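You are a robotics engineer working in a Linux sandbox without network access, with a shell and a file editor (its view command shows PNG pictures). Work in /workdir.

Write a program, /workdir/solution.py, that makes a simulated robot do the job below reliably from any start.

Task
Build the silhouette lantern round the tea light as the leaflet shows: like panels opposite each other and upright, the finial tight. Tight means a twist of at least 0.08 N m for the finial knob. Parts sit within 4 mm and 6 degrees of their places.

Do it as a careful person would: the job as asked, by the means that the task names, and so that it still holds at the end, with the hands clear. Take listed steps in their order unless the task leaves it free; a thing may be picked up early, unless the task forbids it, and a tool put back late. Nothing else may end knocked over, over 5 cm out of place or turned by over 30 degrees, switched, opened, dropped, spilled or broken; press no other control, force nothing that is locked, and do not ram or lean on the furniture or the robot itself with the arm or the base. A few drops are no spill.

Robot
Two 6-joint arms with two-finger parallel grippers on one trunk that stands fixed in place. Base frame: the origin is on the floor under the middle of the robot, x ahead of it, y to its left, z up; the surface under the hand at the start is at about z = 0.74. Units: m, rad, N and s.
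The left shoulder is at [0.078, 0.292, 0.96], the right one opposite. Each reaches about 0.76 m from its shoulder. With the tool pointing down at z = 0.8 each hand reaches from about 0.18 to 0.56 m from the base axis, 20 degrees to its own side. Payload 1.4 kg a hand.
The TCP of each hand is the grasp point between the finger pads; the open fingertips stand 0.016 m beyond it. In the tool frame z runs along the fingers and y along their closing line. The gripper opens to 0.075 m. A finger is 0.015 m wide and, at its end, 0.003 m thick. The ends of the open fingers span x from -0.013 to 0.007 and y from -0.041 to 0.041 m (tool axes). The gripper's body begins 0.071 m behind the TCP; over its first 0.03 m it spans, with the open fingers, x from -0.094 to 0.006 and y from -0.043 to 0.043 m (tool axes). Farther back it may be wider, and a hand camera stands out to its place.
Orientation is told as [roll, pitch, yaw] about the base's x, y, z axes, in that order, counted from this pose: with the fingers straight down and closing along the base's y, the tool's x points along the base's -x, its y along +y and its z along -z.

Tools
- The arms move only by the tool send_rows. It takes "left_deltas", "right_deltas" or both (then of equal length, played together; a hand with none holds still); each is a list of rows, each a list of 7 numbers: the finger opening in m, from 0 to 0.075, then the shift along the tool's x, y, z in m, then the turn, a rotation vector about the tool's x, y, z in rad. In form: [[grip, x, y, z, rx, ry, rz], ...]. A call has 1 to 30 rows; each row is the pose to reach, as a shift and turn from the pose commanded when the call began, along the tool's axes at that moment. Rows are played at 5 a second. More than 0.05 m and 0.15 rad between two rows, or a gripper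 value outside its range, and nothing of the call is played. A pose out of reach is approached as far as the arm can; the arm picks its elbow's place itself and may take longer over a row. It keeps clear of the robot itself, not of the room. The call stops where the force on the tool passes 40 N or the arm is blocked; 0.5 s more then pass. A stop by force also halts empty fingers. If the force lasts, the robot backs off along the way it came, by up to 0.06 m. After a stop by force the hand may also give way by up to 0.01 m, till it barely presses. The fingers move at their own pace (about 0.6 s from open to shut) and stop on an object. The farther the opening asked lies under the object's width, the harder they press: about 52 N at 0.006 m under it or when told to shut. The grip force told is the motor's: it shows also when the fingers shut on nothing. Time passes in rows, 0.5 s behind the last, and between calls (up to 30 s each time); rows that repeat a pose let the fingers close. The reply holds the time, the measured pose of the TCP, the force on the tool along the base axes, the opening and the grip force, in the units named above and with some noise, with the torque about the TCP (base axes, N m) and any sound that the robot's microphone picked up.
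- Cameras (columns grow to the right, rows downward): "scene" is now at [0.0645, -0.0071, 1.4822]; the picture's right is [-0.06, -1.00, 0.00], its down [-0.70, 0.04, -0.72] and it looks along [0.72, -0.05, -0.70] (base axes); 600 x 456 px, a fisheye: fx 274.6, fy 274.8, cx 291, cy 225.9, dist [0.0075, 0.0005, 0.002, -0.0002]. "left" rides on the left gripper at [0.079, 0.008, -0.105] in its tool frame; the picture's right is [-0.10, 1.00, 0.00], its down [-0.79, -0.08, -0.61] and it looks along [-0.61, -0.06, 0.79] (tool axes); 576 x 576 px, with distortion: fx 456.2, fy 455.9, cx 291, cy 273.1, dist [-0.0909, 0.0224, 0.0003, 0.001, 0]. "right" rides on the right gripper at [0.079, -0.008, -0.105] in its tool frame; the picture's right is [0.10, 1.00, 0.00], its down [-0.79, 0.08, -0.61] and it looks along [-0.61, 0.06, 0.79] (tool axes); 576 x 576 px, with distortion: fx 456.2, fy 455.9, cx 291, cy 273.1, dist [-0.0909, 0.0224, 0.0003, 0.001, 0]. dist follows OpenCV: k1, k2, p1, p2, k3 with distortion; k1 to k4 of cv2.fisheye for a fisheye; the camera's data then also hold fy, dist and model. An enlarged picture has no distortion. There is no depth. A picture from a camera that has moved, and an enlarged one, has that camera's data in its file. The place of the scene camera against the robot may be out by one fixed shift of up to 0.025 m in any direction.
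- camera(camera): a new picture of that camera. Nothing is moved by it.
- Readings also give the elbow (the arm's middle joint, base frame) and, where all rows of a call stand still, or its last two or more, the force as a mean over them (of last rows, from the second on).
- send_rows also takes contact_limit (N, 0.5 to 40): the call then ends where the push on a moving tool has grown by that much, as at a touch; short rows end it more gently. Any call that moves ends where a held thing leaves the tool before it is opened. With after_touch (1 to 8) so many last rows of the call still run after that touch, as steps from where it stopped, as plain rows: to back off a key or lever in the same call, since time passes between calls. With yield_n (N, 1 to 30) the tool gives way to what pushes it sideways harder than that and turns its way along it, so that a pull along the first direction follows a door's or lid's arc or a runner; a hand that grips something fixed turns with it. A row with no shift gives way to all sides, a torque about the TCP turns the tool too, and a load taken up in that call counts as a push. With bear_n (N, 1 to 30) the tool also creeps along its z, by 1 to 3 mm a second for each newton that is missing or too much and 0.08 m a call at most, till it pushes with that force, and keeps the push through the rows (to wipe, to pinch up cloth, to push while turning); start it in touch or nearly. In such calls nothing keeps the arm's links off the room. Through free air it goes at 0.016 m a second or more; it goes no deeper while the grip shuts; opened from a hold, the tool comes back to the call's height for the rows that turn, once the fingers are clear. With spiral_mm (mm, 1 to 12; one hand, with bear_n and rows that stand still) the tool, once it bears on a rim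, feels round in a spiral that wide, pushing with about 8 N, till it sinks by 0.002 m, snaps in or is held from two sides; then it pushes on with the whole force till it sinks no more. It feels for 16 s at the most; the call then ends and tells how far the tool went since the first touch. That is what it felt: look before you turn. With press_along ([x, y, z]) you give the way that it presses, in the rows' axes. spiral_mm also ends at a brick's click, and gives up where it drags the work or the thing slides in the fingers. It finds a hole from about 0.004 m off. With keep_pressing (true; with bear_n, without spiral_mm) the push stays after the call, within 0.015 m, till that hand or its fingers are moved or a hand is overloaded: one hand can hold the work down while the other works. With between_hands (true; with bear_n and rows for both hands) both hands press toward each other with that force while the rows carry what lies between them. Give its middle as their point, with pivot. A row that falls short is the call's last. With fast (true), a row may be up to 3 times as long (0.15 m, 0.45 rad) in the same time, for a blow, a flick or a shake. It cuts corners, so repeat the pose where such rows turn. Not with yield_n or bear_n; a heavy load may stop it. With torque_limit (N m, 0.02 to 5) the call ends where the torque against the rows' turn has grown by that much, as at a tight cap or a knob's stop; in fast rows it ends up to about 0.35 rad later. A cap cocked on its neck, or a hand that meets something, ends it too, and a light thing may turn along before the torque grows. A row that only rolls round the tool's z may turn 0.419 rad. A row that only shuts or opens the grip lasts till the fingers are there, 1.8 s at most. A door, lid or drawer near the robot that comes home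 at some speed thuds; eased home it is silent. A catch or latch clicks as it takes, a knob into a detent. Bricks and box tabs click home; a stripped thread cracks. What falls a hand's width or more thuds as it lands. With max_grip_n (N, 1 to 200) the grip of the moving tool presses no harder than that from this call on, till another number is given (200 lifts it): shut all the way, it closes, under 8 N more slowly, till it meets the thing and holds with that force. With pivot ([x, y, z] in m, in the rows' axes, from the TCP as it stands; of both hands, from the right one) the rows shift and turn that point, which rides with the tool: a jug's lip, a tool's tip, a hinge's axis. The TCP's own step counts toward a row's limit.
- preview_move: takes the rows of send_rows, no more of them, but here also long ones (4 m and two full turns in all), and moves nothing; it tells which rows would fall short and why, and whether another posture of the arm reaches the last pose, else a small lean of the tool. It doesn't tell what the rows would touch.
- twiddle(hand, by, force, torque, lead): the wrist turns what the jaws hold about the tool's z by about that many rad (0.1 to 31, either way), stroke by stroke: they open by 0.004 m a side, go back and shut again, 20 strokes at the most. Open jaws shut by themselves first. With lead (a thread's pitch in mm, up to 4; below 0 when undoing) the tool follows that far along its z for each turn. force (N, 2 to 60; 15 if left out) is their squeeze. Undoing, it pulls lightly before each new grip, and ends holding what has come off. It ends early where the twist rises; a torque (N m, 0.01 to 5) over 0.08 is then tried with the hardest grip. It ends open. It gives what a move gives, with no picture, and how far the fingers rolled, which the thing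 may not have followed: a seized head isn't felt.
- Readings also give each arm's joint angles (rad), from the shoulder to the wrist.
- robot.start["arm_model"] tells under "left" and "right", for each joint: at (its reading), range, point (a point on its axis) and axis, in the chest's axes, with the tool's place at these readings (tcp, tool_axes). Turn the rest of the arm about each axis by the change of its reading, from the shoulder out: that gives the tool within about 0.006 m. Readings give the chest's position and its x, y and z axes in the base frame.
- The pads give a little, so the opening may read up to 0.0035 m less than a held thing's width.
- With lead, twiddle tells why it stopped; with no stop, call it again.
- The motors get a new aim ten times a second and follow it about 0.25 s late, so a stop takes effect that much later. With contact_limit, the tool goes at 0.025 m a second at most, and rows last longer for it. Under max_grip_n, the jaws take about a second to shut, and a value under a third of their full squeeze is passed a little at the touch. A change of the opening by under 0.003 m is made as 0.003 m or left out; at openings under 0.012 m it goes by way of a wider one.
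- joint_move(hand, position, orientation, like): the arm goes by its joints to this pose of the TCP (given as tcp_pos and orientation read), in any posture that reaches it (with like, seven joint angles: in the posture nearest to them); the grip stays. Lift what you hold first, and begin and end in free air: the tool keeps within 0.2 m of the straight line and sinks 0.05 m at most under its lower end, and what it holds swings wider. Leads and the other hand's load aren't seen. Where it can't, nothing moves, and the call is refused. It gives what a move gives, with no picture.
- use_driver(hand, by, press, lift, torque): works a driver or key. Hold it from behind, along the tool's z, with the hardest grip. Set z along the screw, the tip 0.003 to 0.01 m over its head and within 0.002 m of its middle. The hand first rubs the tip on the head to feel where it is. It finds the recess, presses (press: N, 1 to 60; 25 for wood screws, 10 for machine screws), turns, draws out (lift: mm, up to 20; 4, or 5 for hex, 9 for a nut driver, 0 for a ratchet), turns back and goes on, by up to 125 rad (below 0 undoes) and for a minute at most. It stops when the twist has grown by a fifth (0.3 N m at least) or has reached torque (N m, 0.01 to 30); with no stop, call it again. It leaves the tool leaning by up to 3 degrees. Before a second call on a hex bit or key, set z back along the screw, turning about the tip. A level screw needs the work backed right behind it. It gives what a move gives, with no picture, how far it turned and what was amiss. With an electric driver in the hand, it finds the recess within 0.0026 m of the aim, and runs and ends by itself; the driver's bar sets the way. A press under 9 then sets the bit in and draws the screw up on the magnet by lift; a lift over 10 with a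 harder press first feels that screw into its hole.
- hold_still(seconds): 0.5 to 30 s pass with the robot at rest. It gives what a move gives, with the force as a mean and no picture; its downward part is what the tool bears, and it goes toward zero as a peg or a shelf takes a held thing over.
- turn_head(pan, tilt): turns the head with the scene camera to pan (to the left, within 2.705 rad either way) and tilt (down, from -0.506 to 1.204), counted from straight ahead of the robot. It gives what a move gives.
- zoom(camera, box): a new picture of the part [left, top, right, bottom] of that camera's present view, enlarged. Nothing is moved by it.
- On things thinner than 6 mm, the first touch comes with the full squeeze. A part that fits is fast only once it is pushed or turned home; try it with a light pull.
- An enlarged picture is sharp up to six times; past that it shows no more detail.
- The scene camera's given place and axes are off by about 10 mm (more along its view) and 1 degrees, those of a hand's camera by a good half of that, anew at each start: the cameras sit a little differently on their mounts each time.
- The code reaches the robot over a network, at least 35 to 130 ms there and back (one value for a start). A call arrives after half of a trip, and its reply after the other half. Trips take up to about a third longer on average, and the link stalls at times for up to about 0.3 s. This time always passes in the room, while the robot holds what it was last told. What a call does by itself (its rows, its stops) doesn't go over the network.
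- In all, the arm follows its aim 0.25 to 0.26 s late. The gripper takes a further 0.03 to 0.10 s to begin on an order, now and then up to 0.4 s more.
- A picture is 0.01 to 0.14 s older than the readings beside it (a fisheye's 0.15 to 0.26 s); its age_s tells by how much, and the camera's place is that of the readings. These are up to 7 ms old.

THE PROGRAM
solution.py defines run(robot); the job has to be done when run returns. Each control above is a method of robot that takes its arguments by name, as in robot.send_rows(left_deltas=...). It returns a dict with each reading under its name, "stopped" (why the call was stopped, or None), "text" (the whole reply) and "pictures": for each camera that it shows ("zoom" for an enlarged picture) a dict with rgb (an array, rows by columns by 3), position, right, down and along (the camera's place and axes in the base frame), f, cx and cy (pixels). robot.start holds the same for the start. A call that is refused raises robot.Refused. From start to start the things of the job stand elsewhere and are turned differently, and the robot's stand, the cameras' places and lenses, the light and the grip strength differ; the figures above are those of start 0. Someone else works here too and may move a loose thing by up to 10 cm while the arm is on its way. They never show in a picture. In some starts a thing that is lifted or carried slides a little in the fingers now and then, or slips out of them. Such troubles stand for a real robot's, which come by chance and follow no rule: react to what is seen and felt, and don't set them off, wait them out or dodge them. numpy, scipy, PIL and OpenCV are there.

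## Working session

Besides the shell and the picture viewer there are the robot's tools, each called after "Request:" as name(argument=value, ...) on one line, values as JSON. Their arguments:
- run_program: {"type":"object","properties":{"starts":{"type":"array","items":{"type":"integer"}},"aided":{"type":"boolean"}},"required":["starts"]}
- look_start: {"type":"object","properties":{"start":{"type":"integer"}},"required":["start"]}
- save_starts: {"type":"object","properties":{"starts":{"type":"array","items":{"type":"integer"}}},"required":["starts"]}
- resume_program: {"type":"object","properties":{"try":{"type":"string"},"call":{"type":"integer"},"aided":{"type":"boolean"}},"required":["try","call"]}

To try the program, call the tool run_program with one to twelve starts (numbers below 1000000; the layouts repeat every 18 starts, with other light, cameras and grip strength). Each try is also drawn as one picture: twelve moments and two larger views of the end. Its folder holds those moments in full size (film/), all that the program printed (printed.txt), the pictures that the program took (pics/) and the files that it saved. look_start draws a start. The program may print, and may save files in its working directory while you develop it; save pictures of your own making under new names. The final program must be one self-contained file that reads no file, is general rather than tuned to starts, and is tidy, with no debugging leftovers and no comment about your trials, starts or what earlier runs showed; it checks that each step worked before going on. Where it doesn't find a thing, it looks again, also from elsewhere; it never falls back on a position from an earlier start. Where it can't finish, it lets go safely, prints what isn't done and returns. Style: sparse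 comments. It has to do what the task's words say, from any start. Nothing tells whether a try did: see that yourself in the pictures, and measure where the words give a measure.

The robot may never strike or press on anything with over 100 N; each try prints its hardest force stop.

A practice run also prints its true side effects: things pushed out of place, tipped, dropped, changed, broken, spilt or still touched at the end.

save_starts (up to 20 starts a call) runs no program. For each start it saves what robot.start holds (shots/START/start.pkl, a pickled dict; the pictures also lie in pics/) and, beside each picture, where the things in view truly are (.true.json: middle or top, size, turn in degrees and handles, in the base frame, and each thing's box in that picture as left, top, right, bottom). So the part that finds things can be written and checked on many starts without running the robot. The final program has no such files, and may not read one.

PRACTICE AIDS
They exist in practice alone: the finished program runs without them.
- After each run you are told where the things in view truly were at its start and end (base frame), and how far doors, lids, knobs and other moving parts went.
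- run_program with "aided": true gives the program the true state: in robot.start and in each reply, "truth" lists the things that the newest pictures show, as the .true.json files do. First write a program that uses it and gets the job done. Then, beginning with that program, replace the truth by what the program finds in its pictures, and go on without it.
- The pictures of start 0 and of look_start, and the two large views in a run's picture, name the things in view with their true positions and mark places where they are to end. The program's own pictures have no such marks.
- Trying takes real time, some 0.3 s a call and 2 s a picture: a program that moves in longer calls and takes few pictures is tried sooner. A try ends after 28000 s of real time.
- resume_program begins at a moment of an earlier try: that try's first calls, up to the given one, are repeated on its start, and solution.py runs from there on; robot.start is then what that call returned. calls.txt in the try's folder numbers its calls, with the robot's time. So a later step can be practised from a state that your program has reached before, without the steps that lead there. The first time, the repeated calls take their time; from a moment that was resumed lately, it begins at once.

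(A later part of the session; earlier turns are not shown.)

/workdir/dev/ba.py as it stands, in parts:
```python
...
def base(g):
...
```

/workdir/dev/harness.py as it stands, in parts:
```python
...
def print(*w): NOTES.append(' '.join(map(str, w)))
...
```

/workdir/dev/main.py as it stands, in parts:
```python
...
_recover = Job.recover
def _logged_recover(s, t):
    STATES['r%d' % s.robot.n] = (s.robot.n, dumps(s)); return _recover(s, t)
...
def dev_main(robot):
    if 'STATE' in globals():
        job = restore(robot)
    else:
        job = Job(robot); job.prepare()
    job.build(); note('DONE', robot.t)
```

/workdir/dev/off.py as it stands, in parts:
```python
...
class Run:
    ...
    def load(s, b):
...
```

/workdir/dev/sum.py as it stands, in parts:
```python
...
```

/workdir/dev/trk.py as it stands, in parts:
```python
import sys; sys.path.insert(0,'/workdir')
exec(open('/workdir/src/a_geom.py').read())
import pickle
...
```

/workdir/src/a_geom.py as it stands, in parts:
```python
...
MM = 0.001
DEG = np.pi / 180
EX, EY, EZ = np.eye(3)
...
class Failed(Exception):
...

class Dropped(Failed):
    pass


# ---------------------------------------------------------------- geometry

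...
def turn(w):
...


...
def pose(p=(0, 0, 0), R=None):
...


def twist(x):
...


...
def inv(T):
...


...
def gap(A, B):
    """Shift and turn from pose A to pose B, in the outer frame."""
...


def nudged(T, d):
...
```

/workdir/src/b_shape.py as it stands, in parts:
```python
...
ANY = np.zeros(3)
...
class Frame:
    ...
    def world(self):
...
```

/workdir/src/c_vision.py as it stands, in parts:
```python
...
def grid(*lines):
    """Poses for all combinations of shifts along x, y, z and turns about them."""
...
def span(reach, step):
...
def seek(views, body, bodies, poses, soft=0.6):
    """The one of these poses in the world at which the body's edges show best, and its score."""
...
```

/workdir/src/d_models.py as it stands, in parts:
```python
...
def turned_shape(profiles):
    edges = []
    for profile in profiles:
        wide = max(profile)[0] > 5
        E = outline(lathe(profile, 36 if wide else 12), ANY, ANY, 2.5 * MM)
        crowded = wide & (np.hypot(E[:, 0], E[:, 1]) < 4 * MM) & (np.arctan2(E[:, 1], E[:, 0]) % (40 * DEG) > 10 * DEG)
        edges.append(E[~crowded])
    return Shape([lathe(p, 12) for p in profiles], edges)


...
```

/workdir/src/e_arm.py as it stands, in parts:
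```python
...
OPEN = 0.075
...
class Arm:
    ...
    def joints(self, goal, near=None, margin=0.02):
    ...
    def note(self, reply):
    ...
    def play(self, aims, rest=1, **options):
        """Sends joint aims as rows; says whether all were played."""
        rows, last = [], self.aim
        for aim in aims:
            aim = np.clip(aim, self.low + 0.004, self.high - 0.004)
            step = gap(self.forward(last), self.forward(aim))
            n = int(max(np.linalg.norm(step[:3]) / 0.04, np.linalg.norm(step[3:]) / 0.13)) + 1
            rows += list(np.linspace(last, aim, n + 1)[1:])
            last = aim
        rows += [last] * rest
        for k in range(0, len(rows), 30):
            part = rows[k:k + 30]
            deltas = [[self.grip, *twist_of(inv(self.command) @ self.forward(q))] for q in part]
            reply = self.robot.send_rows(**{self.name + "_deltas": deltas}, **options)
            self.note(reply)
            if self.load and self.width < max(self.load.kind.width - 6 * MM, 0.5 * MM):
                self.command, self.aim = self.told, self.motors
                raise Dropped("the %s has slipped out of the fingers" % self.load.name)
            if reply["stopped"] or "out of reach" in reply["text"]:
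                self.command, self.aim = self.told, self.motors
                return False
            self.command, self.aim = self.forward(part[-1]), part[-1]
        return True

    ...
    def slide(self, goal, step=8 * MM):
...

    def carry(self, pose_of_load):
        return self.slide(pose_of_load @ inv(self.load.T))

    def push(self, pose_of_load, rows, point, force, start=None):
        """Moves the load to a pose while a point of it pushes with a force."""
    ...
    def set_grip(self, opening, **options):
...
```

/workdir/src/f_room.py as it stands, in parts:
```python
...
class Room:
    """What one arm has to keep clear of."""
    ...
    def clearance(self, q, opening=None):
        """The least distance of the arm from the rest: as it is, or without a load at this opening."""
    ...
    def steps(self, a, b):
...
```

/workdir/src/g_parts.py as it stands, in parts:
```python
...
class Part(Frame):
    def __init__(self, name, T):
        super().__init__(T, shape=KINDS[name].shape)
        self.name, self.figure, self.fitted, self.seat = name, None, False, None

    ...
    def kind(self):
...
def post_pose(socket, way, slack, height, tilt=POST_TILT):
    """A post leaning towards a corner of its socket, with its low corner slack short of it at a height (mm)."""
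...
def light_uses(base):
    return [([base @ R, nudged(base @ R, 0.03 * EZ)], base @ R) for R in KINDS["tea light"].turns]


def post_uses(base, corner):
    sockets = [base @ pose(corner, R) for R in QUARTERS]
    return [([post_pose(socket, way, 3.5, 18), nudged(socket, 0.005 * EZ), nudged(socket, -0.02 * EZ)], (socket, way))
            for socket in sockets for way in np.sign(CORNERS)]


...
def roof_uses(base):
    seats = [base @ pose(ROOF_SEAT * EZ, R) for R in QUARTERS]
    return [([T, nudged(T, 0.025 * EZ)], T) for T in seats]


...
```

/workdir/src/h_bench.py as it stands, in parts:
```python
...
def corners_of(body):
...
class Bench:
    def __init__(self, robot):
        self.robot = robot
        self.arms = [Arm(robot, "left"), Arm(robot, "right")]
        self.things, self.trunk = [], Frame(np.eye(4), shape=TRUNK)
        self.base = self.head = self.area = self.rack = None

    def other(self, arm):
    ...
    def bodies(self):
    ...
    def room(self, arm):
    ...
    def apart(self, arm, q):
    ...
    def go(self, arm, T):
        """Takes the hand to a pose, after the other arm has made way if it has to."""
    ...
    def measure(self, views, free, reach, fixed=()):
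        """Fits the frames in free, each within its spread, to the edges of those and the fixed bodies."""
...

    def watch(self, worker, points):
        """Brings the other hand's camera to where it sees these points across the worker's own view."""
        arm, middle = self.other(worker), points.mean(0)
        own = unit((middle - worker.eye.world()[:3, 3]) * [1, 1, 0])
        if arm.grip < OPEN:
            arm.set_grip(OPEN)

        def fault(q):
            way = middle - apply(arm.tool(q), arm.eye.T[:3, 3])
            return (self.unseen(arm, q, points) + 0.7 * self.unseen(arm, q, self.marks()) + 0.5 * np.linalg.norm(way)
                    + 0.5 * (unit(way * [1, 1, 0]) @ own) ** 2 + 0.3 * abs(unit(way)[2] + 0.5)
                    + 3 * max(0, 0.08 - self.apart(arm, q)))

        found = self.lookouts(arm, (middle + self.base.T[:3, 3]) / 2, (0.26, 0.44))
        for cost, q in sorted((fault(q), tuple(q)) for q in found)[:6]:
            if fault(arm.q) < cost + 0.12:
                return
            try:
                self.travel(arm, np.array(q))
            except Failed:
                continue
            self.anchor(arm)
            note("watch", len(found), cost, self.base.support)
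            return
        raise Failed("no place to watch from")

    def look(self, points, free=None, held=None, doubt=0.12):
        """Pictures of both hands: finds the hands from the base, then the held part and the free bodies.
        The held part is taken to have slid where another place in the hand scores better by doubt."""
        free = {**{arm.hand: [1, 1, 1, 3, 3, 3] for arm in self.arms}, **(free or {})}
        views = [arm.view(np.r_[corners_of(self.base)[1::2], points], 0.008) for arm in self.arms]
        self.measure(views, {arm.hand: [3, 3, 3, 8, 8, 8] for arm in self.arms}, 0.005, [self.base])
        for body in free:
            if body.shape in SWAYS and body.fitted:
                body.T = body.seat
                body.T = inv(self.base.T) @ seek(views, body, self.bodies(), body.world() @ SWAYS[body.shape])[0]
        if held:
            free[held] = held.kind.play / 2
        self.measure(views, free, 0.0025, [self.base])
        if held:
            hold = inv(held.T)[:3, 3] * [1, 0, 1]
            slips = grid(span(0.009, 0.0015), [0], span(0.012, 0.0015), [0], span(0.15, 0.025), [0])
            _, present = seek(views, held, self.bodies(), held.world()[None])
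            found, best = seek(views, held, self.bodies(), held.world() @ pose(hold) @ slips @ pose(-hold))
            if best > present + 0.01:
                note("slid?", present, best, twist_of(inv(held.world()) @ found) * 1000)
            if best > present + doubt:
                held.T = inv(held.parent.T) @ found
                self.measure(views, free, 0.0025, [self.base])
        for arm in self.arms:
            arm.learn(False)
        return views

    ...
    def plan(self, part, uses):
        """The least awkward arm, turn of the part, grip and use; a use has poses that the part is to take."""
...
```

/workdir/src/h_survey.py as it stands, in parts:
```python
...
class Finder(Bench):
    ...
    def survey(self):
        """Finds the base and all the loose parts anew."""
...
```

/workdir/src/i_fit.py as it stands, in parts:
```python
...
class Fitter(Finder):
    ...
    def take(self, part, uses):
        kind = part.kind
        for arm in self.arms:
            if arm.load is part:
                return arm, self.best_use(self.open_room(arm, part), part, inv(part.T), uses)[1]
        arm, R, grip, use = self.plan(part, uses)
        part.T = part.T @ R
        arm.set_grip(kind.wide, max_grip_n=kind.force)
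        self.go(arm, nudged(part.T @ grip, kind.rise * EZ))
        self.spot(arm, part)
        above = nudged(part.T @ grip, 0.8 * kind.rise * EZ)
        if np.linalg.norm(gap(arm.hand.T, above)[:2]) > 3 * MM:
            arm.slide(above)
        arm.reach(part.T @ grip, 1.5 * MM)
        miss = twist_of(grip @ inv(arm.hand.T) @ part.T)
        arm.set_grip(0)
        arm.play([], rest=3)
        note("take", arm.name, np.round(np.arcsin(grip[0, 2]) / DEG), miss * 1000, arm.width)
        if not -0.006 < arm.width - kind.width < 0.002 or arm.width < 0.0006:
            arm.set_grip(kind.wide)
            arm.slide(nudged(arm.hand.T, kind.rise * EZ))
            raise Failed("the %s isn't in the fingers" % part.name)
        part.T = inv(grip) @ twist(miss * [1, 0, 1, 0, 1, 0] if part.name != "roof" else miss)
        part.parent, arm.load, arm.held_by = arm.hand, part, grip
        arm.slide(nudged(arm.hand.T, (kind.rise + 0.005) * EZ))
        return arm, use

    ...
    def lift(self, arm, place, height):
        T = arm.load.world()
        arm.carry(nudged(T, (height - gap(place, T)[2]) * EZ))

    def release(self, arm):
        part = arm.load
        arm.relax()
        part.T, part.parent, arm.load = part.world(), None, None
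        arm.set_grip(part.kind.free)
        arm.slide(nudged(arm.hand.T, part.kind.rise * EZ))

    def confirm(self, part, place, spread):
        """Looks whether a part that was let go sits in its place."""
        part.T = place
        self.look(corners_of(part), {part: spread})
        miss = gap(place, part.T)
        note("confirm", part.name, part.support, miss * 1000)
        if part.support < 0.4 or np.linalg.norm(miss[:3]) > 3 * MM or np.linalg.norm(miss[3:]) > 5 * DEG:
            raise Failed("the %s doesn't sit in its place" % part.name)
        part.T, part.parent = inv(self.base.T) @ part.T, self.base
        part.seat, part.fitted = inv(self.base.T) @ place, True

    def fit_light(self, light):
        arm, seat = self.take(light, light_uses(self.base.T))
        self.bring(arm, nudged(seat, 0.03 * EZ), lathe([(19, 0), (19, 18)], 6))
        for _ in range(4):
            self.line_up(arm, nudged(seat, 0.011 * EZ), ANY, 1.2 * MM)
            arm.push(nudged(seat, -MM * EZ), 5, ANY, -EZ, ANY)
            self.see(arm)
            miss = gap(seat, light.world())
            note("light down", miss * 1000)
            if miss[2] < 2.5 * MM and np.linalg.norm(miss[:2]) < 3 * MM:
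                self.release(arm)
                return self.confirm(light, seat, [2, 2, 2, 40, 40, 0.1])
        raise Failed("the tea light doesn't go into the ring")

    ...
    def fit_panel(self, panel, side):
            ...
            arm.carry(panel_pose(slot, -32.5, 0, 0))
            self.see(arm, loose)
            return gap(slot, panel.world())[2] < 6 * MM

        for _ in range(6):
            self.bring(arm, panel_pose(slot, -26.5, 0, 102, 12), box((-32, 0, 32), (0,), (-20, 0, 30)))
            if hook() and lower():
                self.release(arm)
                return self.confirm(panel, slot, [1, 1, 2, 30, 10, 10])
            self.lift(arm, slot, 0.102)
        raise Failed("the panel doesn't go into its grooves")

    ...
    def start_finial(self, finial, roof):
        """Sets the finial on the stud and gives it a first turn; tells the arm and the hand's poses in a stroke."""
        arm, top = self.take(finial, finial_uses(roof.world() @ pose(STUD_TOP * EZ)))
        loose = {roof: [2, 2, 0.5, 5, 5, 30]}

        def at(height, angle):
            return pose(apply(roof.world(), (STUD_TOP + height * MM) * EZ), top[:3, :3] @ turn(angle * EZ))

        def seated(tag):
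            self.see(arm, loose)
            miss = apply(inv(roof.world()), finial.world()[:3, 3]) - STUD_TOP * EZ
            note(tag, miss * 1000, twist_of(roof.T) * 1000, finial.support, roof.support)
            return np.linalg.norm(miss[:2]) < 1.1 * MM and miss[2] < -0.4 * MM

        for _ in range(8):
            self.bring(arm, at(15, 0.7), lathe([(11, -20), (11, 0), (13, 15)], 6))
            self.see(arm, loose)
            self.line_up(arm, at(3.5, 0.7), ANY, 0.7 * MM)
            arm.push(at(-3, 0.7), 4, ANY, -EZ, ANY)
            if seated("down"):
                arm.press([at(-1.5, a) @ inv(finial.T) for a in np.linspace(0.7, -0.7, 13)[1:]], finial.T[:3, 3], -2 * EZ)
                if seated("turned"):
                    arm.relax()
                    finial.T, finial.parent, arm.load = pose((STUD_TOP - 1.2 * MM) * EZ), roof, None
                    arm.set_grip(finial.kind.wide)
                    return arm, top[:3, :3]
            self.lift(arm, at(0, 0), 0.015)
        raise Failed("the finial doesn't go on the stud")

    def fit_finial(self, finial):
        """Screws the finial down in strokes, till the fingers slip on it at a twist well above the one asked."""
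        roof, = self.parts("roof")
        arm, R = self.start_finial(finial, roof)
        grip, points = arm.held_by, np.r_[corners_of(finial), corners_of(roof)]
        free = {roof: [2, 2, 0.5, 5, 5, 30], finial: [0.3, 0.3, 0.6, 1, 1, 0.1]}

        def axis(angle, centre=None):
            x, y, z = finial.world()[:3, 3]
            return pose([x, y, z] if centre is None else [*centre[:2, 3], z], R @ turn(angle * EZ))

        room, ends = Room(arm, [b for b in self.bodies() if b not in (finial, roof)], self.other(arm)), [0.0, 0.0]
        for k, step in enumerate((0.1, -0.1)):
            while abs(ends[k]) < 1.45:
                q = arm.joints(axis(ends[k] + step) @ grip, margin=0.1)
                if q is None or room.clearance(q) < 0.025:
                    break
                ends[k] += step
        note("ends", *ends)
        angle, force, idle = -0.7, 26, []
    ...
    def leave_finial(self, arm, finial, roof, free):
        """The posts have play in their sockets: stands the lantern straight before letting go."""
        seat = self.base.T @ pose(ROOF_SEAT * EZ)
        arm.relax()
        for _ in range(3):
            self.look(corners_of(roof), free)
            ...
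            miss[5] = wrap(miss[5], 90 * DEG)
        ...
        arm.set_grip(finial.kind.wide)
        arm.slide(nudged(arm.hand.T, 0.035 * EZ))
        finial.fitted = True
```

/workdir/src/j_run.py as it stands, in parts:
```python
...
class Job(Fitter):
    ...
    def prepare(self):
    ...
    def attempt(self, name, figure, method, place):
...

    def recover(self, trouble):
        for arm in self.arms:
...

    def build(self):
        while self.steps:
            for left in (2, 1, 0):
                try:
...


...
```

View /tmp/a.png

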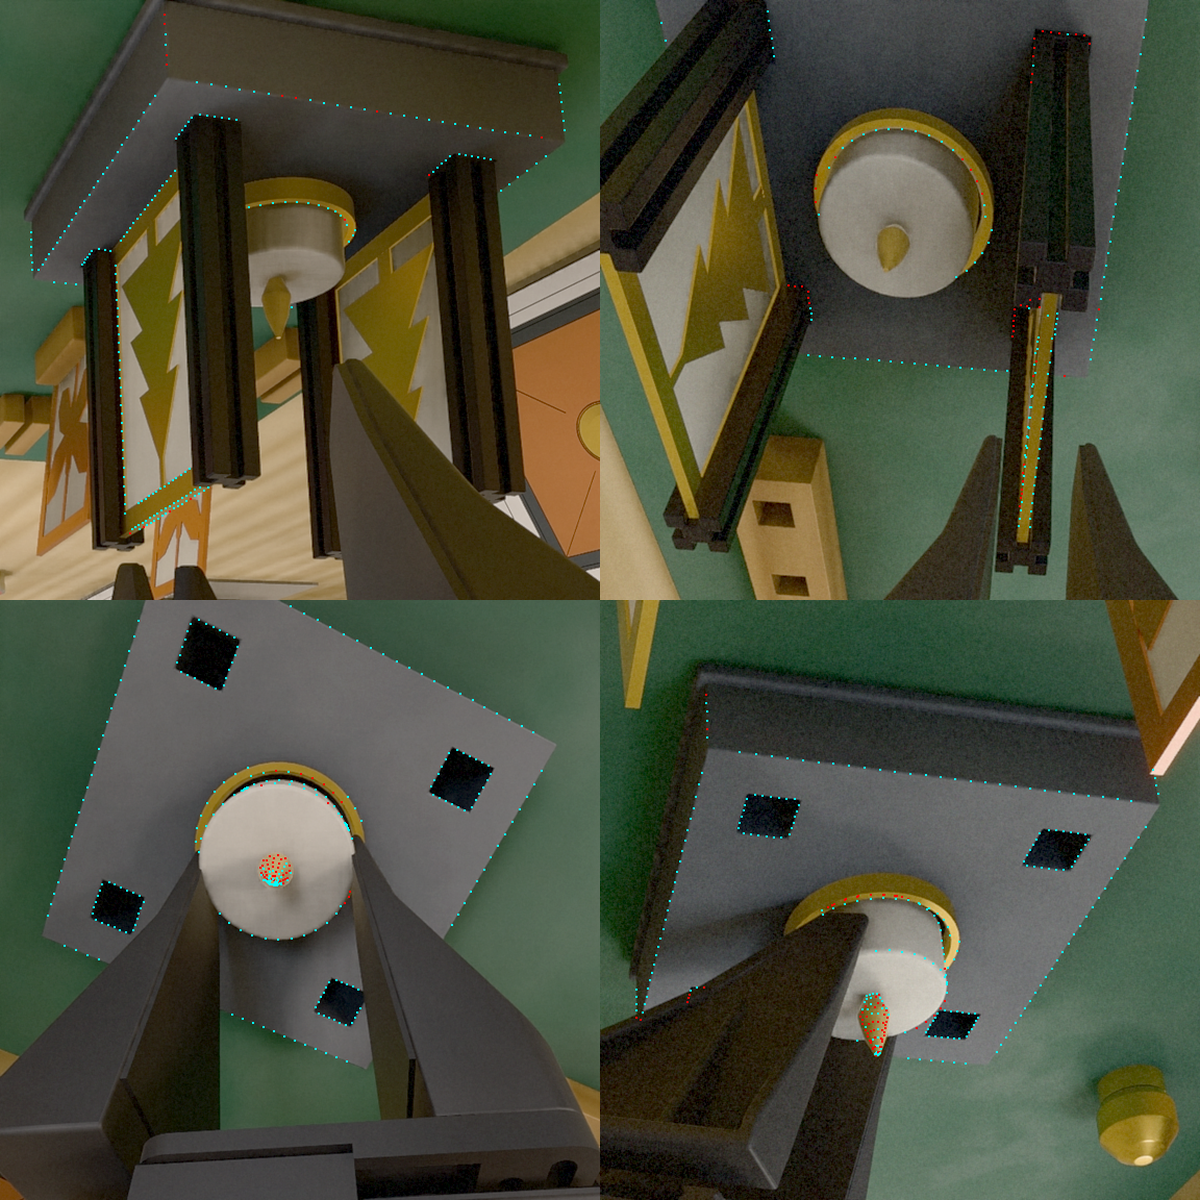

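```bash
cd /workdir && tar czf bak/v2.tgz src dev && python3 - <<'E'
def sub(p,a,b):
    s=open(p).read(); assert s.count(a)==1,(p,a,s.count(a)); open(p,'w').write(s.replace(a,b))
sub('src/d_models.py',"36 if wide else 12","36 if wide else 16")
sub('src/g_parts.py',"[post_pose(socket, way, 3.5, 18), nudged(socket, 0.005 * EZ), nudged(socket, -0.02 * EZ)]","[post_pose(socket, way, 3.5, 18), nudged(socket, 0.015 * EZ), nudged(socket, -0.02 * EZ)]")
sub('src/g_parts.py',"nudged(base @ R, 0.03 * EZ)]","nudged(base @ R, 0.04 * EZ)]")
sub('src/g_parts.py',"[T, nudged(T, 0.025 * EZ)]","[T, nudged(T, 0.03 * EZ)]")
sub('src/g_parts.py',"self.name, self.figure, self.fitted, self.seat = name, None, False, None","self.name, self.figure, self.fitted, self.seat, self.origin = name, None, False, None, T")
sub('src/e_arm.py',"""    def carry(self, pose_of_load):""",'''    def rise(self, height):
        """Straight up, but leaning about the closing line where the arm can't get there otherwise."""
        for lean in (0, 0.08, -0.08, 0.16, -0.16, 0.3, -0.3, 0.5, -0.5):
            goal = nudged(self.hand.T, height * EZ) @ pose(R=turn(lean * EY))
            if self.joints(goal, self.q) is not None:
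                break
        return self.slide(goal)

    def carry(self, pose_of_load):''')
p='src/i_fit.py'
sub(p,"""        arm, R, grip, use = self.plan(part, uses)
        part.T = part.T @ R
""","""        part.T, part.parent = part.world(), None
        arm, R, grip, use = self.plan(part, uses)
        part.T = part.T @ R
""")
sub(p,"""            arm.set_grip(kind.wide)
            arm.slide(nudged(arm.hand.T, kind.rise * EZ))
""","""            arm.set_grip(kind.wide)
            arm.rise(kind.rise)
""")
sub(p,"""        part.T = inv(grip) @ twist(""","""        part.origin = part.T
        part.T = inv(grip) @ twist(""")
sub(p,"arm.slide(nudged(arm.hand.T, (kind.rise + 0.005) * EZ))","arm.rise(kind.rise + 0.005)")
sub(p,"""        T = arm.load.world()
        arm.carry(nudged(T, (height - gap(place, T)[2]) * EZ))
""","""        arm.rise(height - gap(place, arm.load.world())[2])
""")
sub(p,"arm.slide(nudged(arm.hand.T, part.kind.rise * EZ))","arm.rise(part.kind.rise)")
s=open(p).read()
a=s.index("    def confirm("); b=s.index("    def fit_light(")
s=s[:a]+'''    def confirm(self, arm, part, place, spread):
        """Looks, if need be from several sides, whether a part that was let go sits in its place."""
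        tried = []
        for _ in range(3):
            part.T = place
            if tried:
                self.watch(arm, corners_of(part), tried)
            tried.append(self.other(arm).q)
            self.look(corners_of(part), {part: spread})
            miss = gap(place, part.T)
            note("confirm", part.name, part.support, miss * 1000)
            part.fitted = part.support > 0.4 and np.linalg.norm(miss[:3]) < 3.5 * MM and np.linalg.norm(miss[3:]) < 5 * DEG
            if part.fitted:
                break
        if part.fitted or part.support > 0.6:
            part.T, part.seat, part.parent = inv(self.base.T) @ part.T, inv(self.base.T) @ place, self.base
        if not part.fitted:
            raise Failed("the %s doesn't sit in its place" % part.name)

'''+s[b:]
s=s.replace("self.confirm(","self.confirm(arm, ")
open(p,'w').write(s)
sub(p,"miss[2] < 2.5 * MM and np.linalg.norm(miss[:2]) < 3 * MM","miss[2] < 4.2 * MM and np.linalg.norm(miss[:2]) < 2.5 * MM")
sub(p,"slot, [1, 1, 2, 30, 10, 10]","slot, [0.03, 1, 2, 30, 10, 10]")
sub(p,"arm.slide(nudged(arm.hand.T, 0.035 * EZ))","arm.rise(0.035)")
p='src/h_bench.py'
sub(p,"def watch(self, worker, points):","def watch(self, worker, points, tried=()):")
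sub(p,"+ 3 * max(0, 0.08 - self.apart(arm, q)))","+ 3 * max(0, 0.08 - self.apart(arm, q)) + sum(np.abs(q - t).max() < 0.4 for t in tried))")
sub(p,"""        self.measure(views, {arm.hand: [3, 3, 3, 8, 8, 8] for arm in self.arms}, 0.005, [self.base])
""","""        if self.measure(views, {arm.hand: [3, 3, 3, 8, 8, 8] for arm in self.arms}, 0.005, [self.base]) < 0.4:
            raise Failed("the base isn't where it was")
""")
sub(p,"""            slips = grid(span(0.009, 0.0015), [0], span(0.012, 0.0015), [0], span(0.15, 0.025), [0])
            _, present = seek(views, held, self.bodies(), held.world()[None])
            found, best = seek(views, held, self.bodies(), held.world() @ pose(hold) @ slips @ pose(-hold))
""","""            far = 1 if held.support > 0.5 else 2.5
            slips = grid(span(0.009 * far, 0.0015), [0], span(0.012 * far, 0.0015), [0], span(0.15 * far, 0.025), [0])
            _, present = seek(views, held, self.bodies(), held.world()[None])
            found, best = seek(views, held, self.bodies(), held.world() @ pose(hold) @ slips @ pose(-hold))
""")
p='src/j_run.py'
sub(p,"""                arm.set_grip(OPEN)
        self.survey()
""","""                arm.set_grip(arm.width + 0.03)
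            self.get_clear(arm)
        self.survey()
""")
sub(p,"""    def recover(self, trouble):""","""    def get_clear(self, arm):
        for _ in range(6):
            if self.room(arm).clearance(arm.q) < 0.012:
                arm.rise(0.02)

    def recover(self, trouble):""")
sub(p,"for left in (2, 1, 0):","for left in range(4, -1, -1):")
E
cat /tmp/t4.py; cat dev/pan.py
```

```text
import sys; sys.path.insert(0,'/workdir')
from dev.pan import *
import dev.off as O, time
start=pickle.load(open('/workdir/shots/0/start.pkl','rb'))
class R:
    n=0; start=start
    def turn_head(s,**k): pass
O.REC[0]=R(); O.note=lambda *a:None
def jump(s,q): s.q=q; s.hand.T=s.tool(q)
Arm.jump=jump
for name,p,tr in panos():
    if name[-2:] not in sys.argv[1:]: continue
    p['call']='pano'; O.panorama=lambda r:p; O.NOTES.clear(); t=time.time()
    job=Job(R()); job.first_survey()
    print(name,'%.0fs'%(time.time()-t),' '.join('%s %.2f%s'%((b.figure or b.name)[:3],b.quality,'/%.1f'%b.ratio if b.figure else '/%.0f'%(gap(job.base.T,b.T)[0]*1000) if b.name=='post' else '') for b in job.things if isinstance(b,Part)))
    pickle.dump(dumps(job.things),open('/tmp/things%s.pkl'%name[-2:],'wb'))
from dev.off import *
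from scipy.optimize import least_squares
def panos():
    for d in sorted(glob.glob('/workdir/runs/016*')+glob.glob('/workdir/runs/017*')):
        p,T=pickle.load(open(d+'/pano.pkl','rb')); p['rgb']=np.array(Image.open(d+'/pano.png').convert('RGB'))
        tr={}
        for L in T:
            for t in L: tr[t['name'],tuple(t['centre'])]=t
        yield d.split('/')[-1],p,list(tr.values())
```

```bash
cd /workdir && python3 - <<'E'
def sub(p,a,b):
    s=open(p).read(); assert s.count(a)==1,(p,a,s.count(a)); open(p,'w').write(s.replace(a,b))
p='src/j_run.py'
s=open(p).read()
a=s.index("    def get_clear(")
s=s[:a]+'''    def get_clear(self, arm):
        if arm.grip == 0 and not arm.load:
            arm.set_grip(min(arm.width + 0.015, OPEN))
        for _ in range(6):
            if self.room(arm).clearance(arm.q) < 0.012:
                arm.rise(0.02)

    def recover(self):
        for arm in self.arms:
            self.get_clear(arm)
        self.survey()

    def build(self):
        failures = 0
        while self.steps:
            try:
                if failures:
                    self.recover()
                self.attempt(*self.steps[0])
            except (Failed, self.robot.Refused) as trouble:
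                note("TROUBLE", str(trouble))
                failures += 1
                if failures == 6:
                    raise
            else:
                failures, self.steps = 0, self.steps[1:]

    def put_back(self, arm):
        part = arm.load
        self.get_clear(arm)
        self.go(arm, nudged(part.origin, part.kind.rise * EZ) @ inv(part.T))
        arm.push(part.origin, 10, ANY, -EZ, ANY)
        self.release(arm)

    def leave(self):
        """Puts back what the hands hold and takes them away from the work."""
        for arm in self.arms:
            for action in (self.put_back,) * bool(arm.load) + (self.get_clear, self.park):
                try:
                    action(arm)
                except (Failed, self.robot.Refused) as trouble:
                    print("The %s arm: %s." % (arm.name, trouble))


def run(robot):
    job = Job(robot)
    try:
        job.prepare()
        job.build()
    except (Failed, robot.Refused) as trouble:
        print("Stopped: %s. Not fitted: %s." % (trouble, ", ".join(" ".join(filter(None, s[1::-1])) for s in job.steps)))
    job.leave()
'''
open(p,'w').write(s)
sub('src/a_geom.py','''class Dropped(Failed):
    pass


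''','')
sub('src/e_arm.py','''                self.command, self.aim = self.told, self.motors
                raise Dropped("the %s has slipped out of the fingers" % self.load.name)''','''                name, self.load.parent, self.load.T = self.load.name, None, self.load.world()
                self.command, self.aim, self.load = self.told, self.motors, None
                raise Failed("the %s has slipped out of the fingers" % name)''')
p='src/i_fit.py'
sub(p,'''        """Sets the finial on the stud and gives it a first turn; tells the arm and the hand's poses in a stroke."""''','''        """Sets the finial on the stud and gives it a first turn."""''')
sub(p,'''                    return arm, top[:3, :3]
''','''                    self.screwer = arm, top[:3, :3]
                    return
''')
sub(p,'''        arm, R = self.start_finial(finial, roof)
        grip, points = arm.held_by, np.r_[corners_of(finial), corners_of(roof)]
''','''        if finial.parent is not roof:
            self.start_finial(finial, roof)
        arm, R = self.screwer
        grip, points = arm.held_by, np.r_[corners_of(finial), corners_of(roof)]
''')
sub(p,'''        room, ends = Room(''','''        if np.linalg.norm(gap(arm.hand.T, axis(-0.7) @ grip)[:3]) > 0.015:
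            arm.set_grip(finial.kind.wide)
            self.go(arm, nudged(axis(-0.7) @ grip, 0.035 * EZ))
            self.watch(arm, points)
            self.look(points, free)
            arm.slide(axis(-0.7) @ grip)
        room, ends = Room(''')
sub('src/h_bench.py',"self.base = self.head = self.area = self.rack = None","self.base = self.head = self.area = self.rack = self.screwer = None")
p='dev/main.py'
sub(p,"def _logged_recover(s, t):","def _logged_recover(s):")
sub(p,"_recover(s, t)","_recover(s)")
sub(p,"    job.build(); note('DONE', robot.t)","    try:\n        job.build(); note('DONE', robot.t)\n    except Failed as e:\n        note('GIVE UP', str(e))\n    job.leave()")
E
python3 /tmp/t4.py 18 19 25 28 && ./build.sh dev/main.py
```

```text
016_start18 38s roo 0.71 pos 0.73/55 pos 0.70/55 pos 0.69/54 pos 0.67/55 fir 0.84/0.9 but 0.82/0.0 but 0.78/-0.0 fir 0.76/1.0 tea 0.67 fin 0.68
016_start19 37s roo 0.70 pos 0.75/56 pos 0.69/56 pos 0.68/56 pos 0.67/56 but 0.84/-0.0 fir 0.84/0.9 but 0.78/0.0 fir 0.77/1.0 tea 0.70 fin 0.73
017_start25 38s roo 0.73 pos 0.76/55 pos 0.74/55 pos 0.74/55 pos 0.73/55 fir 0.78/1.0 fir 0.77/1.0 but 0.77/-0.0 but 0.76/0.0 tea 0.62 fin 0.63
017_start28 38s roo 0.64 pos 0.75/56 pos 0.74/56 pos 0.73/56 pos 0.72/56 fir 0.81/1.0 but 0.78/-0.0 fir 0.77/1.0 but 0.76/0.0 tea 0.71 fin 0.66
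2011 solution.py
```

Request:
run_program(starts=[42,43,44,45,46,47,48,49])

```text
start 42: the program ran to its end; ended at 1138 s after 694 calls; force stops 0; side effects: none; picture: runs/021_start42/film.png
truly, at the start (base frame, m): battery tea light middle [0.369, 0.085, 0.766], turned -98.0 degrees; corner post middle [0.527, 0.298, 0.803], turned -90.0 degrees; corner post middle [0.527, 0.253, 0.803], turned -90.0 degrees; corner post middle [0.527, 0.208, 0.803], turned -90.0 degrees; corner post middle [0.527, 0.163, 0.803], turned -90.0 degrees; fir tree panel middle [0.555, -0.12, 0.792], turned -90.0 degrees; butterfly panel middle [0.555, -0.22, 0.792], turned -90.0 degrees; fir tree panel middle [0.465, -0.22, 0.792], turned -90.0 degrees; butterfly panel middle [0.465, -0.12, 0.792], turned -90.0 degrees; lantern roof middle [0.38, -0.116, 0.776], turned -52.0 degrees; finial knob middle [0.384, 0.289, 0.764], turned 16.0 degrees; pendant box middle [0.472, -0.66, 0.749], turned -86.0 degrees
truly, at the end (base frame, m): corner post middle [0.508, -0.006, 0.809], turned -91.0 degrees; corner post middle [0.436, -0.006, 0.809], turned -91.0 degrees; corner post middle [0.436, 0.066, 0.809], turned -91.0 degrees; fir tree panel middle [0.436, 0.031, 0.818], turned -91.0 degrees; butterfly panel middle [0.471, -0.006, 0.818], turned 179.0 degrees; lantern roof middle [0.471, 0.029, 0.883], turned 0.0 degrees; finial knob middle [0.471, 0.029, 0.92], turned 10.0 degrees; pendant box middle [0.472, -0.66, 0.749], turned -86.0 degrees
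 692 f254 DONE 1126.9

start 43: the program ran to its end; ended at 1787 s after 1344 calls; force stops 0; side effects: lantern finial is still touched; picture: runs/021_start43/film.png
truly, at the start (base frame, m): battery tea light middle [0.552, 0.125, 0.763], turned 52.0 degrees; corner post middle [0.477, 0.147, 0.803], turned -90.0 degrees; corner post middle [0.477, 0.102, 0.803], turned -90.0 degrees; corner post middle [0.477, 0.057, 0.803], turned -90.0 degrees; corner post middle [0.477, 0.012, 0.803], turned -90.0 degrees; fir tree panel middle [0.505, -0.27, 0.792], turned -90.0 degrees; butterfly panel middle [0.505, -0.37, 0.792], turned -90.0 degrees; fir tree panel middle [0.415, -0.37, 0.792], turned -90.0 degrees; butterfly panel middle [0.415, -0.27, 0.792], turned -90.0 degrees; lantern roof middle [0.329, -0.265, 0.776], turned -5.0 degrees; finial knob middle [0.519, 0.198, 0.764], turned 64.0 degrees; lantern base middle [0.422, -0.12, 0.765], turned -90.0 degrees; green job board middle [0.392, -0.12, 0.756], turned -90.0 degrees; lantern leaflet middle [0.669, -0.212, 0.873], turned -91.0 degrees
truly, at the end (base frame, m): battery tea light middle [0.422, -0.121, 0.792], turned 64.0 degrees; corner post middle [0.458, -0.156, 0.809], turned -90.0 degrees; corner post middle [0.459, -0.084, 0.809], turned -90.0 degrees; corner post middle [0.386, -0.156, 0.809], turned -90.0 degrees; corner post middle [0.386, -0.084, 0.809], turned -90.0 degrees; fir tree panel middle [0.458, -0.121, 0.818], turned -90.0 degrees; butterfly panel middle [0.423, -0.085, 0.818], turned 0.0 degrees; fir tree panel middle [0.387, -0.121, 0.818], turned 90.0 degrees; butterfly panel middle [0.423, -0.156, 0.818], turned -180.0 degrees; lantern roof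 middle [0.213, 0.401, 0.949], turned -180.0 degrees; finial knob middle [0.237, 0.402, 0.984], turned 98.0 degrees; lantern base middle [0.422, -0.12, 0.765], turned -90.0 degrees; green job board middle [0.392, -0.12, 0.756], turned -90.0 degrees
The left arm: a pose is out of reach.

start 44: the program ran to its end; ended at 1052 s after 624 calls; force stops 0; side effects: lantern post3 is still touched; picture: runs/021_start44/film.png
truly, at the start (base frame, m): battery tea light middle [0.336, 0.246, 0.766], turned 131.0 degrees; corner post middle [0.427, 0.247, 0.803], turned -90.0 degrees; corner post middle [0.427, 0.202, 0.803], turned -90.0 degrees; corner post middle [0.427, 0.157, 0.803], turned -90.0 degrees; corner post middle [0.427, 0.112, 0.803], turned -90.0 degrees; fir tree panel middle [0.455, -0.17, 0.792], turned -90.0 degrees; butterfly panel middle [0.455, -0.27, 0.792], turned -90.0 degrees; fir tree panel middle [0.365, -0.27, 0.792], turned -90.0 degrees; butterfly panel middle [0.365, -0.17, 0.792], turned -90.0 degrees; lantern roof middle [0.267, -0.21, 0.776], turned -90.0 degrees; finial knob middle [0.241, -0.024, 0.764], turned -84.0 degrees; lantern base middle [0.372, -0.02, 0.765], turned -90.0 degrees; green job board middle [0.342, -0.02, 0.756], turned -90.0 degrees; lantern leaflet middle [0.635, -0.052, 0.873], turned -96.0 degrees
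truly, at the end (base frame, m): battery tea light middle [0.372, -0.02, 0.792], turned 71.0 degrees; corner post middle [0.408, -0.056, 0.809], turned -90.0 degrees; corner post middle [0.408, 0.016, 0.809], turned -90.0 degrees; corner post middle [0.336, -0.057, 0.809], turned -90.0 degrees; corner post middle [0.189, 0.419, 0.997], turned -92.0 degrees; fir tree panel middle [0.452, -0.17, 0.792], turned -90.0 degrees; butterfly panel middle [0.452, -0.27, 0.792], turned -90.0 degrees; fir tree panel middle [0.362, -0.27, 0.792], turned -90.0 degrees; butterfly panel middle [0.362, -0.17, 0.792], turned -90.0 degrees; lantern roof middle [0.267, -0.21, 0.776], turned -90.0 degrees; finial knob middle [0.241, -0.024, 0.764], turned -84.0 degrees; pendant box middle [0.372, -0.71, 0.749], turned -86.0 degrees; wax tin middle [0.462, -0.71, 0.748], turned -90.0 degrees
The left arm: a pose is out of reach.

start 45: the program ran to its end; ended at 1037 s after 623 calls; force stops 0; side effects: none; picture: runs/021_start45/film.png
truly, at the start (base frame, m): battery tea light middle [0.277, 0.203, 0.766], turned -79.0 degrees; corner post middle [0.427, 0.297, 0.803], turned -90.0 degrees; corner post middle [0.427, 0.252, 0.803], turned -90.0 degrees; corner post middle [0.427, 0.207, 0.803], turned -90.0 degrees; corner post middle [0.427, 0.162, 0.803], turned -90.0 degrees; fir tree panel middle [0.455, -0.12, 0.792], turned -90.0 degrees; butterfly panel middle [0.455, -0.22, 0.792], turned -90.0 degrees; fir tree panel middle [0.365, -0.22, 0.792], turned -90.0 degrees; butterfly panel middle [0.365, -0.12, 0.792], turned -90.0 degrees; lantern roof middle [0.269, -0.174, 0.776], turned 165.0 degrees; finial knob middle [0.311, 0.129, 0.764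], turned -39.0 degrees; lantern base middle [0.372, 0.03, 0.765], turned -90.0 degrees; green job board middle [0.342, 0.03, 0.756], turned -90.0 degrees; pendant box middle [0.372, -0.66, 0.749], turned -86.0 degrees; wax tin middle [0.462, -0.66, 0.748], turned -90.0 degrees; lantern leaflet middle [0.644, -0.088, 0.873], turned -101.0 degrees
truly, at the end (base frame, m): corner post middle [0.408, -0.006, 0.809], turned -91.0 degrees; corner post middle [0.408, 0.066, 0.809], turned 179.0 degrees; corner post middle [0.336, -0.006, 0.809], turned -90.0 degrees; corner post middle [0.336, 0.066, 0.809], turned -90.0 degrees; fir tree panel middle [0.408, 0.03, 0.818], turned -90.0 degrees; fir tree panel middle [0.336, 0.031, 0.818], turned -91.0 degrees; butterfly panel middle [0.371, -0.006, 0.818], turned 179.0 degrees; lantern roof middle [0.372, 0.03, 0.883], turned 180.0 degrees; finial knob middle [0.372, 0.03, 0.92], turned 75.0 degrees; pendant box middle [0.372, -0.66, 0.749], turned -86.0 degrees; wax tin middle [0.462, -0.66, 0.748], turned -90.0 degrees
 621 f227 DONE 1025.9

start 46: the program ran to its end; ended at 1347 s after 848 calls; force stops 0; side effects: none; picture: runs/021_start46/film.png
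truly, at the start (base frame, m): battery tea light middle [0.339, 0.11, 0.766], turned -162.0 degrees; corner post middle [0.527, 0.197, 0.803], turned -90.0 degrees; corner post middle [0.527, 0.152, 0.803], turned -90.0 degrees; corner post middle [0.527, 0.107, 0.803], turned -90.0 degrees; corner post middle [0.527, 0.062, 0.803], turned -90.0 degrees; fir tree panel middle [0.555, -0.22, 0.792], turned -90.0 degrees; butterfly panel middle [0.555, -0.32, 0.792], turned -90.0 degrees; fir tree panel middle [0.465, -0.32, 0.792], turned -90.0 degrees; butterfly panel middle [0.465, -0.22, 0.792], turned -90.0 degrees; lantern roof middle [0.392, -0.297, 0.776], turned 95.0 degrees; finial knob middle [0.58, 0.245, 0.764], turned -133.0 degrees
truly, at the end (base frame, m): corner post middle [0.508, -0.106, 0.809], turned -91.0 degrees; corner post middle [0.508, -0.034, 0.809], turned -90.0 degrees; corner post middle [0.436, -0.106, 0.809], turned -90.0 degrees; corner post middle [0.436, -0.034, 0.809], turned -90.0 degrees; fir tree panel middle [0.436, -0.069, 0.818], turned 89.0 degrees; butterfly panel middle [0.471, -0.106, 0.818], turned 179.0 degrees; lantern roof middle [0.473, -0.07, 0.883], turned 90.0 degrees; finial knob middle [0.473, -0.07, 0.92], turned -138.0 degrees
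 846 f287 DONE 1334.5

start 47: the program ran to its end; ended at 1157 s after 707 calls; force stops 0; side effects: none; picture: runs/021_start47/film.png
truly, at the start (base frame, m): battery tea light middle [0.287, 0.045, 0.766], turned 170.0 degrees; corner post middle [0.477, 0.198, 0.803], turned -90.0 degrees; corner post middle [0.477, 0.153, 0.803], turned -90.0 degrees; corner post middle [0.477, 0.108, 0.803], turned -90.0 degrees; corner post middle [0.477, 0.063, 0.803], turned -90.0 degrees; fir tree panel middle [0.505, -0.22, 0.792], turned -90.0 degrees; butterfly panel middle [0.505, -0.32, 0.792], turned -90.0 degrees; fir tree panel middle [0.415, -0.32, 0.792], turned -90.0 degrees; butterfly panel middle [0.415, -0.22, 0.792], turned -90.0 degrees; lantern roof middle [0.325, -0.348, 0.776], turned -86.0 degrees; finial knob middle [0.54, 0.232, 0.764], turned 2.0 degrees; lantern base middle [0.422, -0.07, 0.765], turned -90.0 degrees; green job board middle [0.392, -0.07, 0.756], turned -90.0 degrees; lantern leaflet middle [0.693, -0.075, 0.873], turned -85.0 degrees
truly, at the end (base frame, m): corner post middle [0.458, -0.106, 0.809], turned -91.0 degrees; corner post middle [0.458, -0.034, 0.809], turned -91.0 degrees; corner post middle [0.386, -0.106, 0.809], turned -90.0 degrees; corner post middle [0.386, -0.034, 0.809], turned -90.0 degrees; fir tree panel middle [0.387, -0.069, 0.818], turned 90.0 degrees; butterfly panel middle [0.422, -0.106, 0.818], turned 179.0 degrees; lantern roof middle [0.422, -0.069, 0.883], turned 90.0 degrees; finial knob middle [0.422, -0.069, 0.92], turned -3.0 degrees
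 705 f261 DONE 1146.0

start 48: the program ran to its end; ended at 1120 s after 664 calls; force stops 0; side effects: none; picture: runs/021_start48/film.png
truly, at the start (base frame, m): battery tea light middle [0.373, -0.018, 0.766], turned 40.0 degrees; corner post middle [0.527, 0.198, 0.803], turned -90.0 degrees; corner post middle [0.527, 0.153, 0.803], turned -90.0 degrees; corner post middle [0.527, 0.108, 0.803], turned -90.0 degrees; corner post middle [0.527, 0.063, 0.803], turned -90.0 degrees; fir tree panel middle [0.555, -0.22, 0.792], turned -90.0 degrees; butterfly panel middle [0.555, -0.32, 0.792], turned -90.0 degrees; fir tree panel middle [0.465, -0.32, 0.792], turned -90.0 degrees; butterfly panel middle [0.465, -0.22, 0.792], turned -90.0 degrees; lantern roof middle [0.389, -0.232, 0.776], turned -16.0 degrees; finial knob middle [0.48, 0.051, 0.764], turned -51.0 degrees; pendant box middle [0.472, -0.76, 0.749], turned -86.0 degrees
truly, at the end (base frame, m): corner post middle [0.508, -0.106, 0.809], turned -90.0 degrees; corner post middle [0.508, -0.033, 0.809], turned -90.0 degrees; corner post middle [0.436, -0.106, 0.809], turned -90.0 degrees; corner post middle [0.436, -0.033, 0.809], turned -91.0 degrees; fir tree panel middle [0.436, -0.069, 0.818], turned 89.0 degrees; butterfly panel middle [0.472, -0.105, 0.818], turned 179.0 degrees; lantern roof middle [0.473, -0.069, 0.883], turned 0.0 degrees; finial knob middle [0.473, -0.069, 0.92], turned -12.0 degrees
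 662 f235 DONE 1107.6

start 49: the program ran to its end; ended at 1090 s after 660 calls; force stops 0; side effects: none; picture: runs/021_start49/film.png
truly, at the start (base frame, m): battery tea light middle [0.293, 0.006, 0.766], turned -14.0 degrees; corner post middle [0.477, 0.247, 0.803], turned -90.0 degrees; corner post middle [0.477, 0.202, 0.803], turned -90.0 degrees; corner post middle [0.477, 0.157, 0.803], turned -90.0 degrees; corner post middle [0.477, 0.112, 0.803], turned -90.0 degrees; fir tree panel middle [0.505, -0.17, 0.792], turned -90.0 degrees; butterfly panel middle [0.505, -0.27, 0.792], turned -90.0 degrees; fir tree panel middle [0.415, -0.27, 0.792], turned -90.0 degrees; butterfly panel middle [0.415, -0.17, 0.792], turned -90.0 degrees; lantern roof middle [0.317, -0.21, 0.776], turned -90.0 degrees; finial knob middle [0.431, 0.297, 0.764], turned -156.0 degrees; lantern base middle [0.422, -0.02, 0.765], turned -90.0 degrees; green job board middle [0.392, -0.02, 0.756], turned -90.0 degrees; lantern leaflet middle [0.657, -0.055, 0.873], turned -91.0 degrees
truly, at the end (base frame, m): corner post middle [0.458, -0.056, 0.809], turned -91.0 degrees; corner post middle [0.458, 0.016, 0.809], turned -91.0 degrees; corner post middle [0.386, -0.056, 0.809], turned -90.0 degrees; corner post middle [0.386, 0.016, 0.809], turned -1.0 degrees; fir tree panel middle [0.386, -0.019, 0.818], turned -90.0 degrees; butterfly panel middle [0.421, -0.056, 0.818], turned 179.0 degrees; lantern roof middle [0.421, -0.019, 0.883], turned -90.0 degrees; finial knob middle [0.421, -0.019, 0.92], turned -175.0 degrees; pendant box middle [0.422, -0.71, 0.749], turned -86.0 degrees
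 658 f241 DONE 1080.1
```

```bash
cd /workdir; python3 dev/sum.py 021
```

```text
021_start42 DONE calls 694 cpu 185 fits 254 | 0:23 1:58 2:67 3:31 4:35 5:49 6:39 7:53 8:49 9:33 10:194
     157 f60 slid? 0.59 0.75 [-3.3 -0.   0.1 -0.  50.  -0. ]
     224 f89 slid? 0.41 0.64 [-4.5  0.   0.   0.   0.   0. ]
     430 f175 slid? 0.65 0.76 [ 0. -0.  6.  0.  0.  0.]
     683 f250 tight [0.   0.   0.18 0.33 0.31] 0.07
021_start43 NOT DONE calls 1344 cpu 376 fits 537 | 0:26 1:30 2:25 2+:35 3:47 4:25 4+:28 5:57 6:48 7:53 8:53 9:43 10:216 10+:186 10++:190 10+++:198 10++++:20 10+++++:2
      83 f32 slid? 0.38 0.51 [-0.6  0.   4.3  0.  25.  -0. ]
       [call 126 send_rows] stopped in row 8 (left hand): the held thing left the tool; the commanded pose is now the measured one | stopped in row 8 (left hand): the held thing left the tool; the commanded pose is now the measured on
     126 f47 TROUBLE the post has slipped out of the fingers
     195 f63 slid? 0.31 0.7 [ -7.   -0.    3.3  -0.  -25.    0. ]
     234 f77 TROUBLE no clear way for the right arm
       [call 328 send_rows] None | the right forearm leant on something, up to 4 N
     330 f112 slid? 0.68 0.77 [-4.5 -0.   0.   0.   0.   0. ]
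     353 f118 slid? 0.65 0.74 [ 0.  0. -6.  0.  0.  0.]
     734 f283 TROUBLE the finial doesn't go on the stud
     920 f366 TROUBLE the finial doesn't go on the stud
    1111 f447 TROUBLE the finial doesn't go on the stud
    1310 f533 TROUBLE the finial doesn't go on the stud
    1329 f537 TROUBLE the finial isn't seen in the hand
    1342 f537 TROUBLE a pose is out of reach
021_start44 NOT DONE calls 624 cpu 354 fits 233 | 0:32 1:33 2:34 3:28 4:65 4+:104 4++:43 4+++:36 4++++:102 4+++++:84
     229 f83 slid? 0.24 0.43 [-38.5   0.    8.    0.  350.    0. ]
     242 f90 slid? 0.33 0.41 [ -4.5   0.  -12.    0.    0.    0. ]
     242 f90 TROUBLE the post isn't seen in the hand
     261 f93 slid? 0.35 0.62 [-14.8   0.   -0.2   0.  225.    0. ]
     268 f96 slid? 0.19 0.58 [-29.5   0.  -11.3   0.  275.    0. ]
     275 f99 slid? 0.45 0.75 [-10.5   0.    0.2   0.  125.    0. ]
     286 f104 slid? 0.46 0.77 [-10.4  -0.    3.2   0.  125.    0. ]
     297 f109 slid? 0.53 0.79 [-3.7  0.   1.3  0.  50.   0. ]
     304 f112 slid? 0.49 0.81 [ -7.3   0.    1.3   0.  100.    0. ]
     310 f115 slid? 0.39 0.86 [ -9.8  -0.    1.4   0.  125.    0. ]
     316 f118 slid? 0.53 0.87 [ -9.7  -0.    1.4  -0.  125.    0. ]
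     320 f121 slid? 0.54 0.86 [3. 0. 0. 0. 0. 0.]
     336 f128 slid? 0.68 0.77 [ 0.  0. -6.  0.  0.  0.]
     346 f133 TROUBLE a pose is out of reach
     365 f136 slid? 0.33 0.51 [ 12.1  -0.    7.2   0.  -75.   -0. ]
     369 f139 slid? 0.45 0.66 [   6.7   -0.     5.2   -0.  -100.    -0. ]
     389 f146 slid? 0.42 0.57 [ -8.8   0.    0.4   0.  125.    0. ]
     389 f147 TROUBLE the post isn't seen in the hand
     408 f150 slid? 0.48 0.64 [  2.3   0.   -8.9  -0.  -75.   -0. ]
     425 f157 TROUBLE a pose is out of reach
     528 f195 TROUBLE the post doesn't go into its socket
     621 f233 TROUBLE the post doesn't go into its socket
021_start45 DONE calls 623 cpu 168 fits 227 | 0:24 1:31 2:34 3:31 4:31 5:45 6:42 7:50 8:41 9:34 10:198
     609 f221 tight [0.   0.   0.09 0.11 0.09 0.09 0.23 0.31] 0.09
021_start46 DONE calls 848 cpu 236 fits 287 | 0:15 0+:79 1:40 2:36 3:36 4:32 5:49 6:46 7:48 8:72 9:29 10:137 10+:167
      65 f25 TROUBLE the tea light isn't where it was
       [call 93 send_rows] None | right hand out of reach, approached as far as the arm can: row 3 (row 3: the arm would meet the other arm; short by 0.005 m and 0.0 rad)
       [call 94 send_rows] None | right hand out of reach, approached as far as the arm can: row 1 (row 1: the arm would meet the other arm; short by 0.007 m and 0.017 rad)
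       [call 114 send_rows] None | right hand out of reach, approached as far as the arm can: row 1 (row 1: the arm would meet the other arm; short by 0.016 m and 0.035 rad)
     467 f174 slid? 0.61 0.73 [0. 0. 6. 0. 0. 0.]
     470 f176 slid? 0.61 0.69 [0. 0. 6. 0. 0. 0.]
     473 f178 slid? 0.44 0.61 [0. 0. 6. 0. 0. 0.]
     667 f248 TROUBLE the finial isn't seen on the roof
     837 f283 tight [0.   0.   0.17 0.39 0.31] 0.09
021_start47 DONE calls 707 cpu 186 fits 261 | 0:39 1:34 2:38 3:31 4:31 5:78 6:53 7:41 8:47 9:40 10:212
     381 f151 slid? 0.58 0.71 [-6.  0.  0.  0.  0.  0.]
     696 f257 tight [0.   0.   0.11 0.18 0.27 0.47] 0.08
021_start48 DONE calls 664 cpu 183 fits 235 | 0:26 1:36 2:63 3:35 4:29 5:46 6:44 7:45 8:37 9:35 10:204
     359 f136 slid? 0.54 0.73 [-6. -0. -6.  0.  0.  0.]
     399 f154 slid? 0.63 0.7 [-6.  0.  0.  0.  0.  0.]
     653 f231 tight [0.   0.   0.15 0.38 0.28] 0.1
021_start49 DONE calls 660 cpu 194 fits 241 | 0:23 1:33 2:31 3:46 4:30 5:54 6:44 7:20 7+:32 8:41 9:46 10:197
     160 f60 slid? 0.51 0.78 [-1.5  0.  -4.5  0.   0.   0. ]
     242 f93 slid? 0.69 0.76 [-0.  0.  3.  0.  0.  0.]
     261 f102 slid? 0.67 0.77 [0. 0. 3. 0. 0. 0.]
     265 f104 slid? 0.66 0.76 [-0.  0.  6.  0.  0.  0.]
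     269 f106 slid? 0.67 0.74 [-0.  0.  6.  0.  0.  0.]
     272 f108 slid? 0.61 0.77 [-0.   0.   4.5  0.   0.   0. ]
     332 f132 TROUBLE no clear way for the left arm
     350 f135 slid? 0.57 0.7 [-6.  0.  0.  0.  0.  0.]
     649 f237 tight [0.   0.   0.07 0.12 0.15 0.29 0.23] 0.06
```

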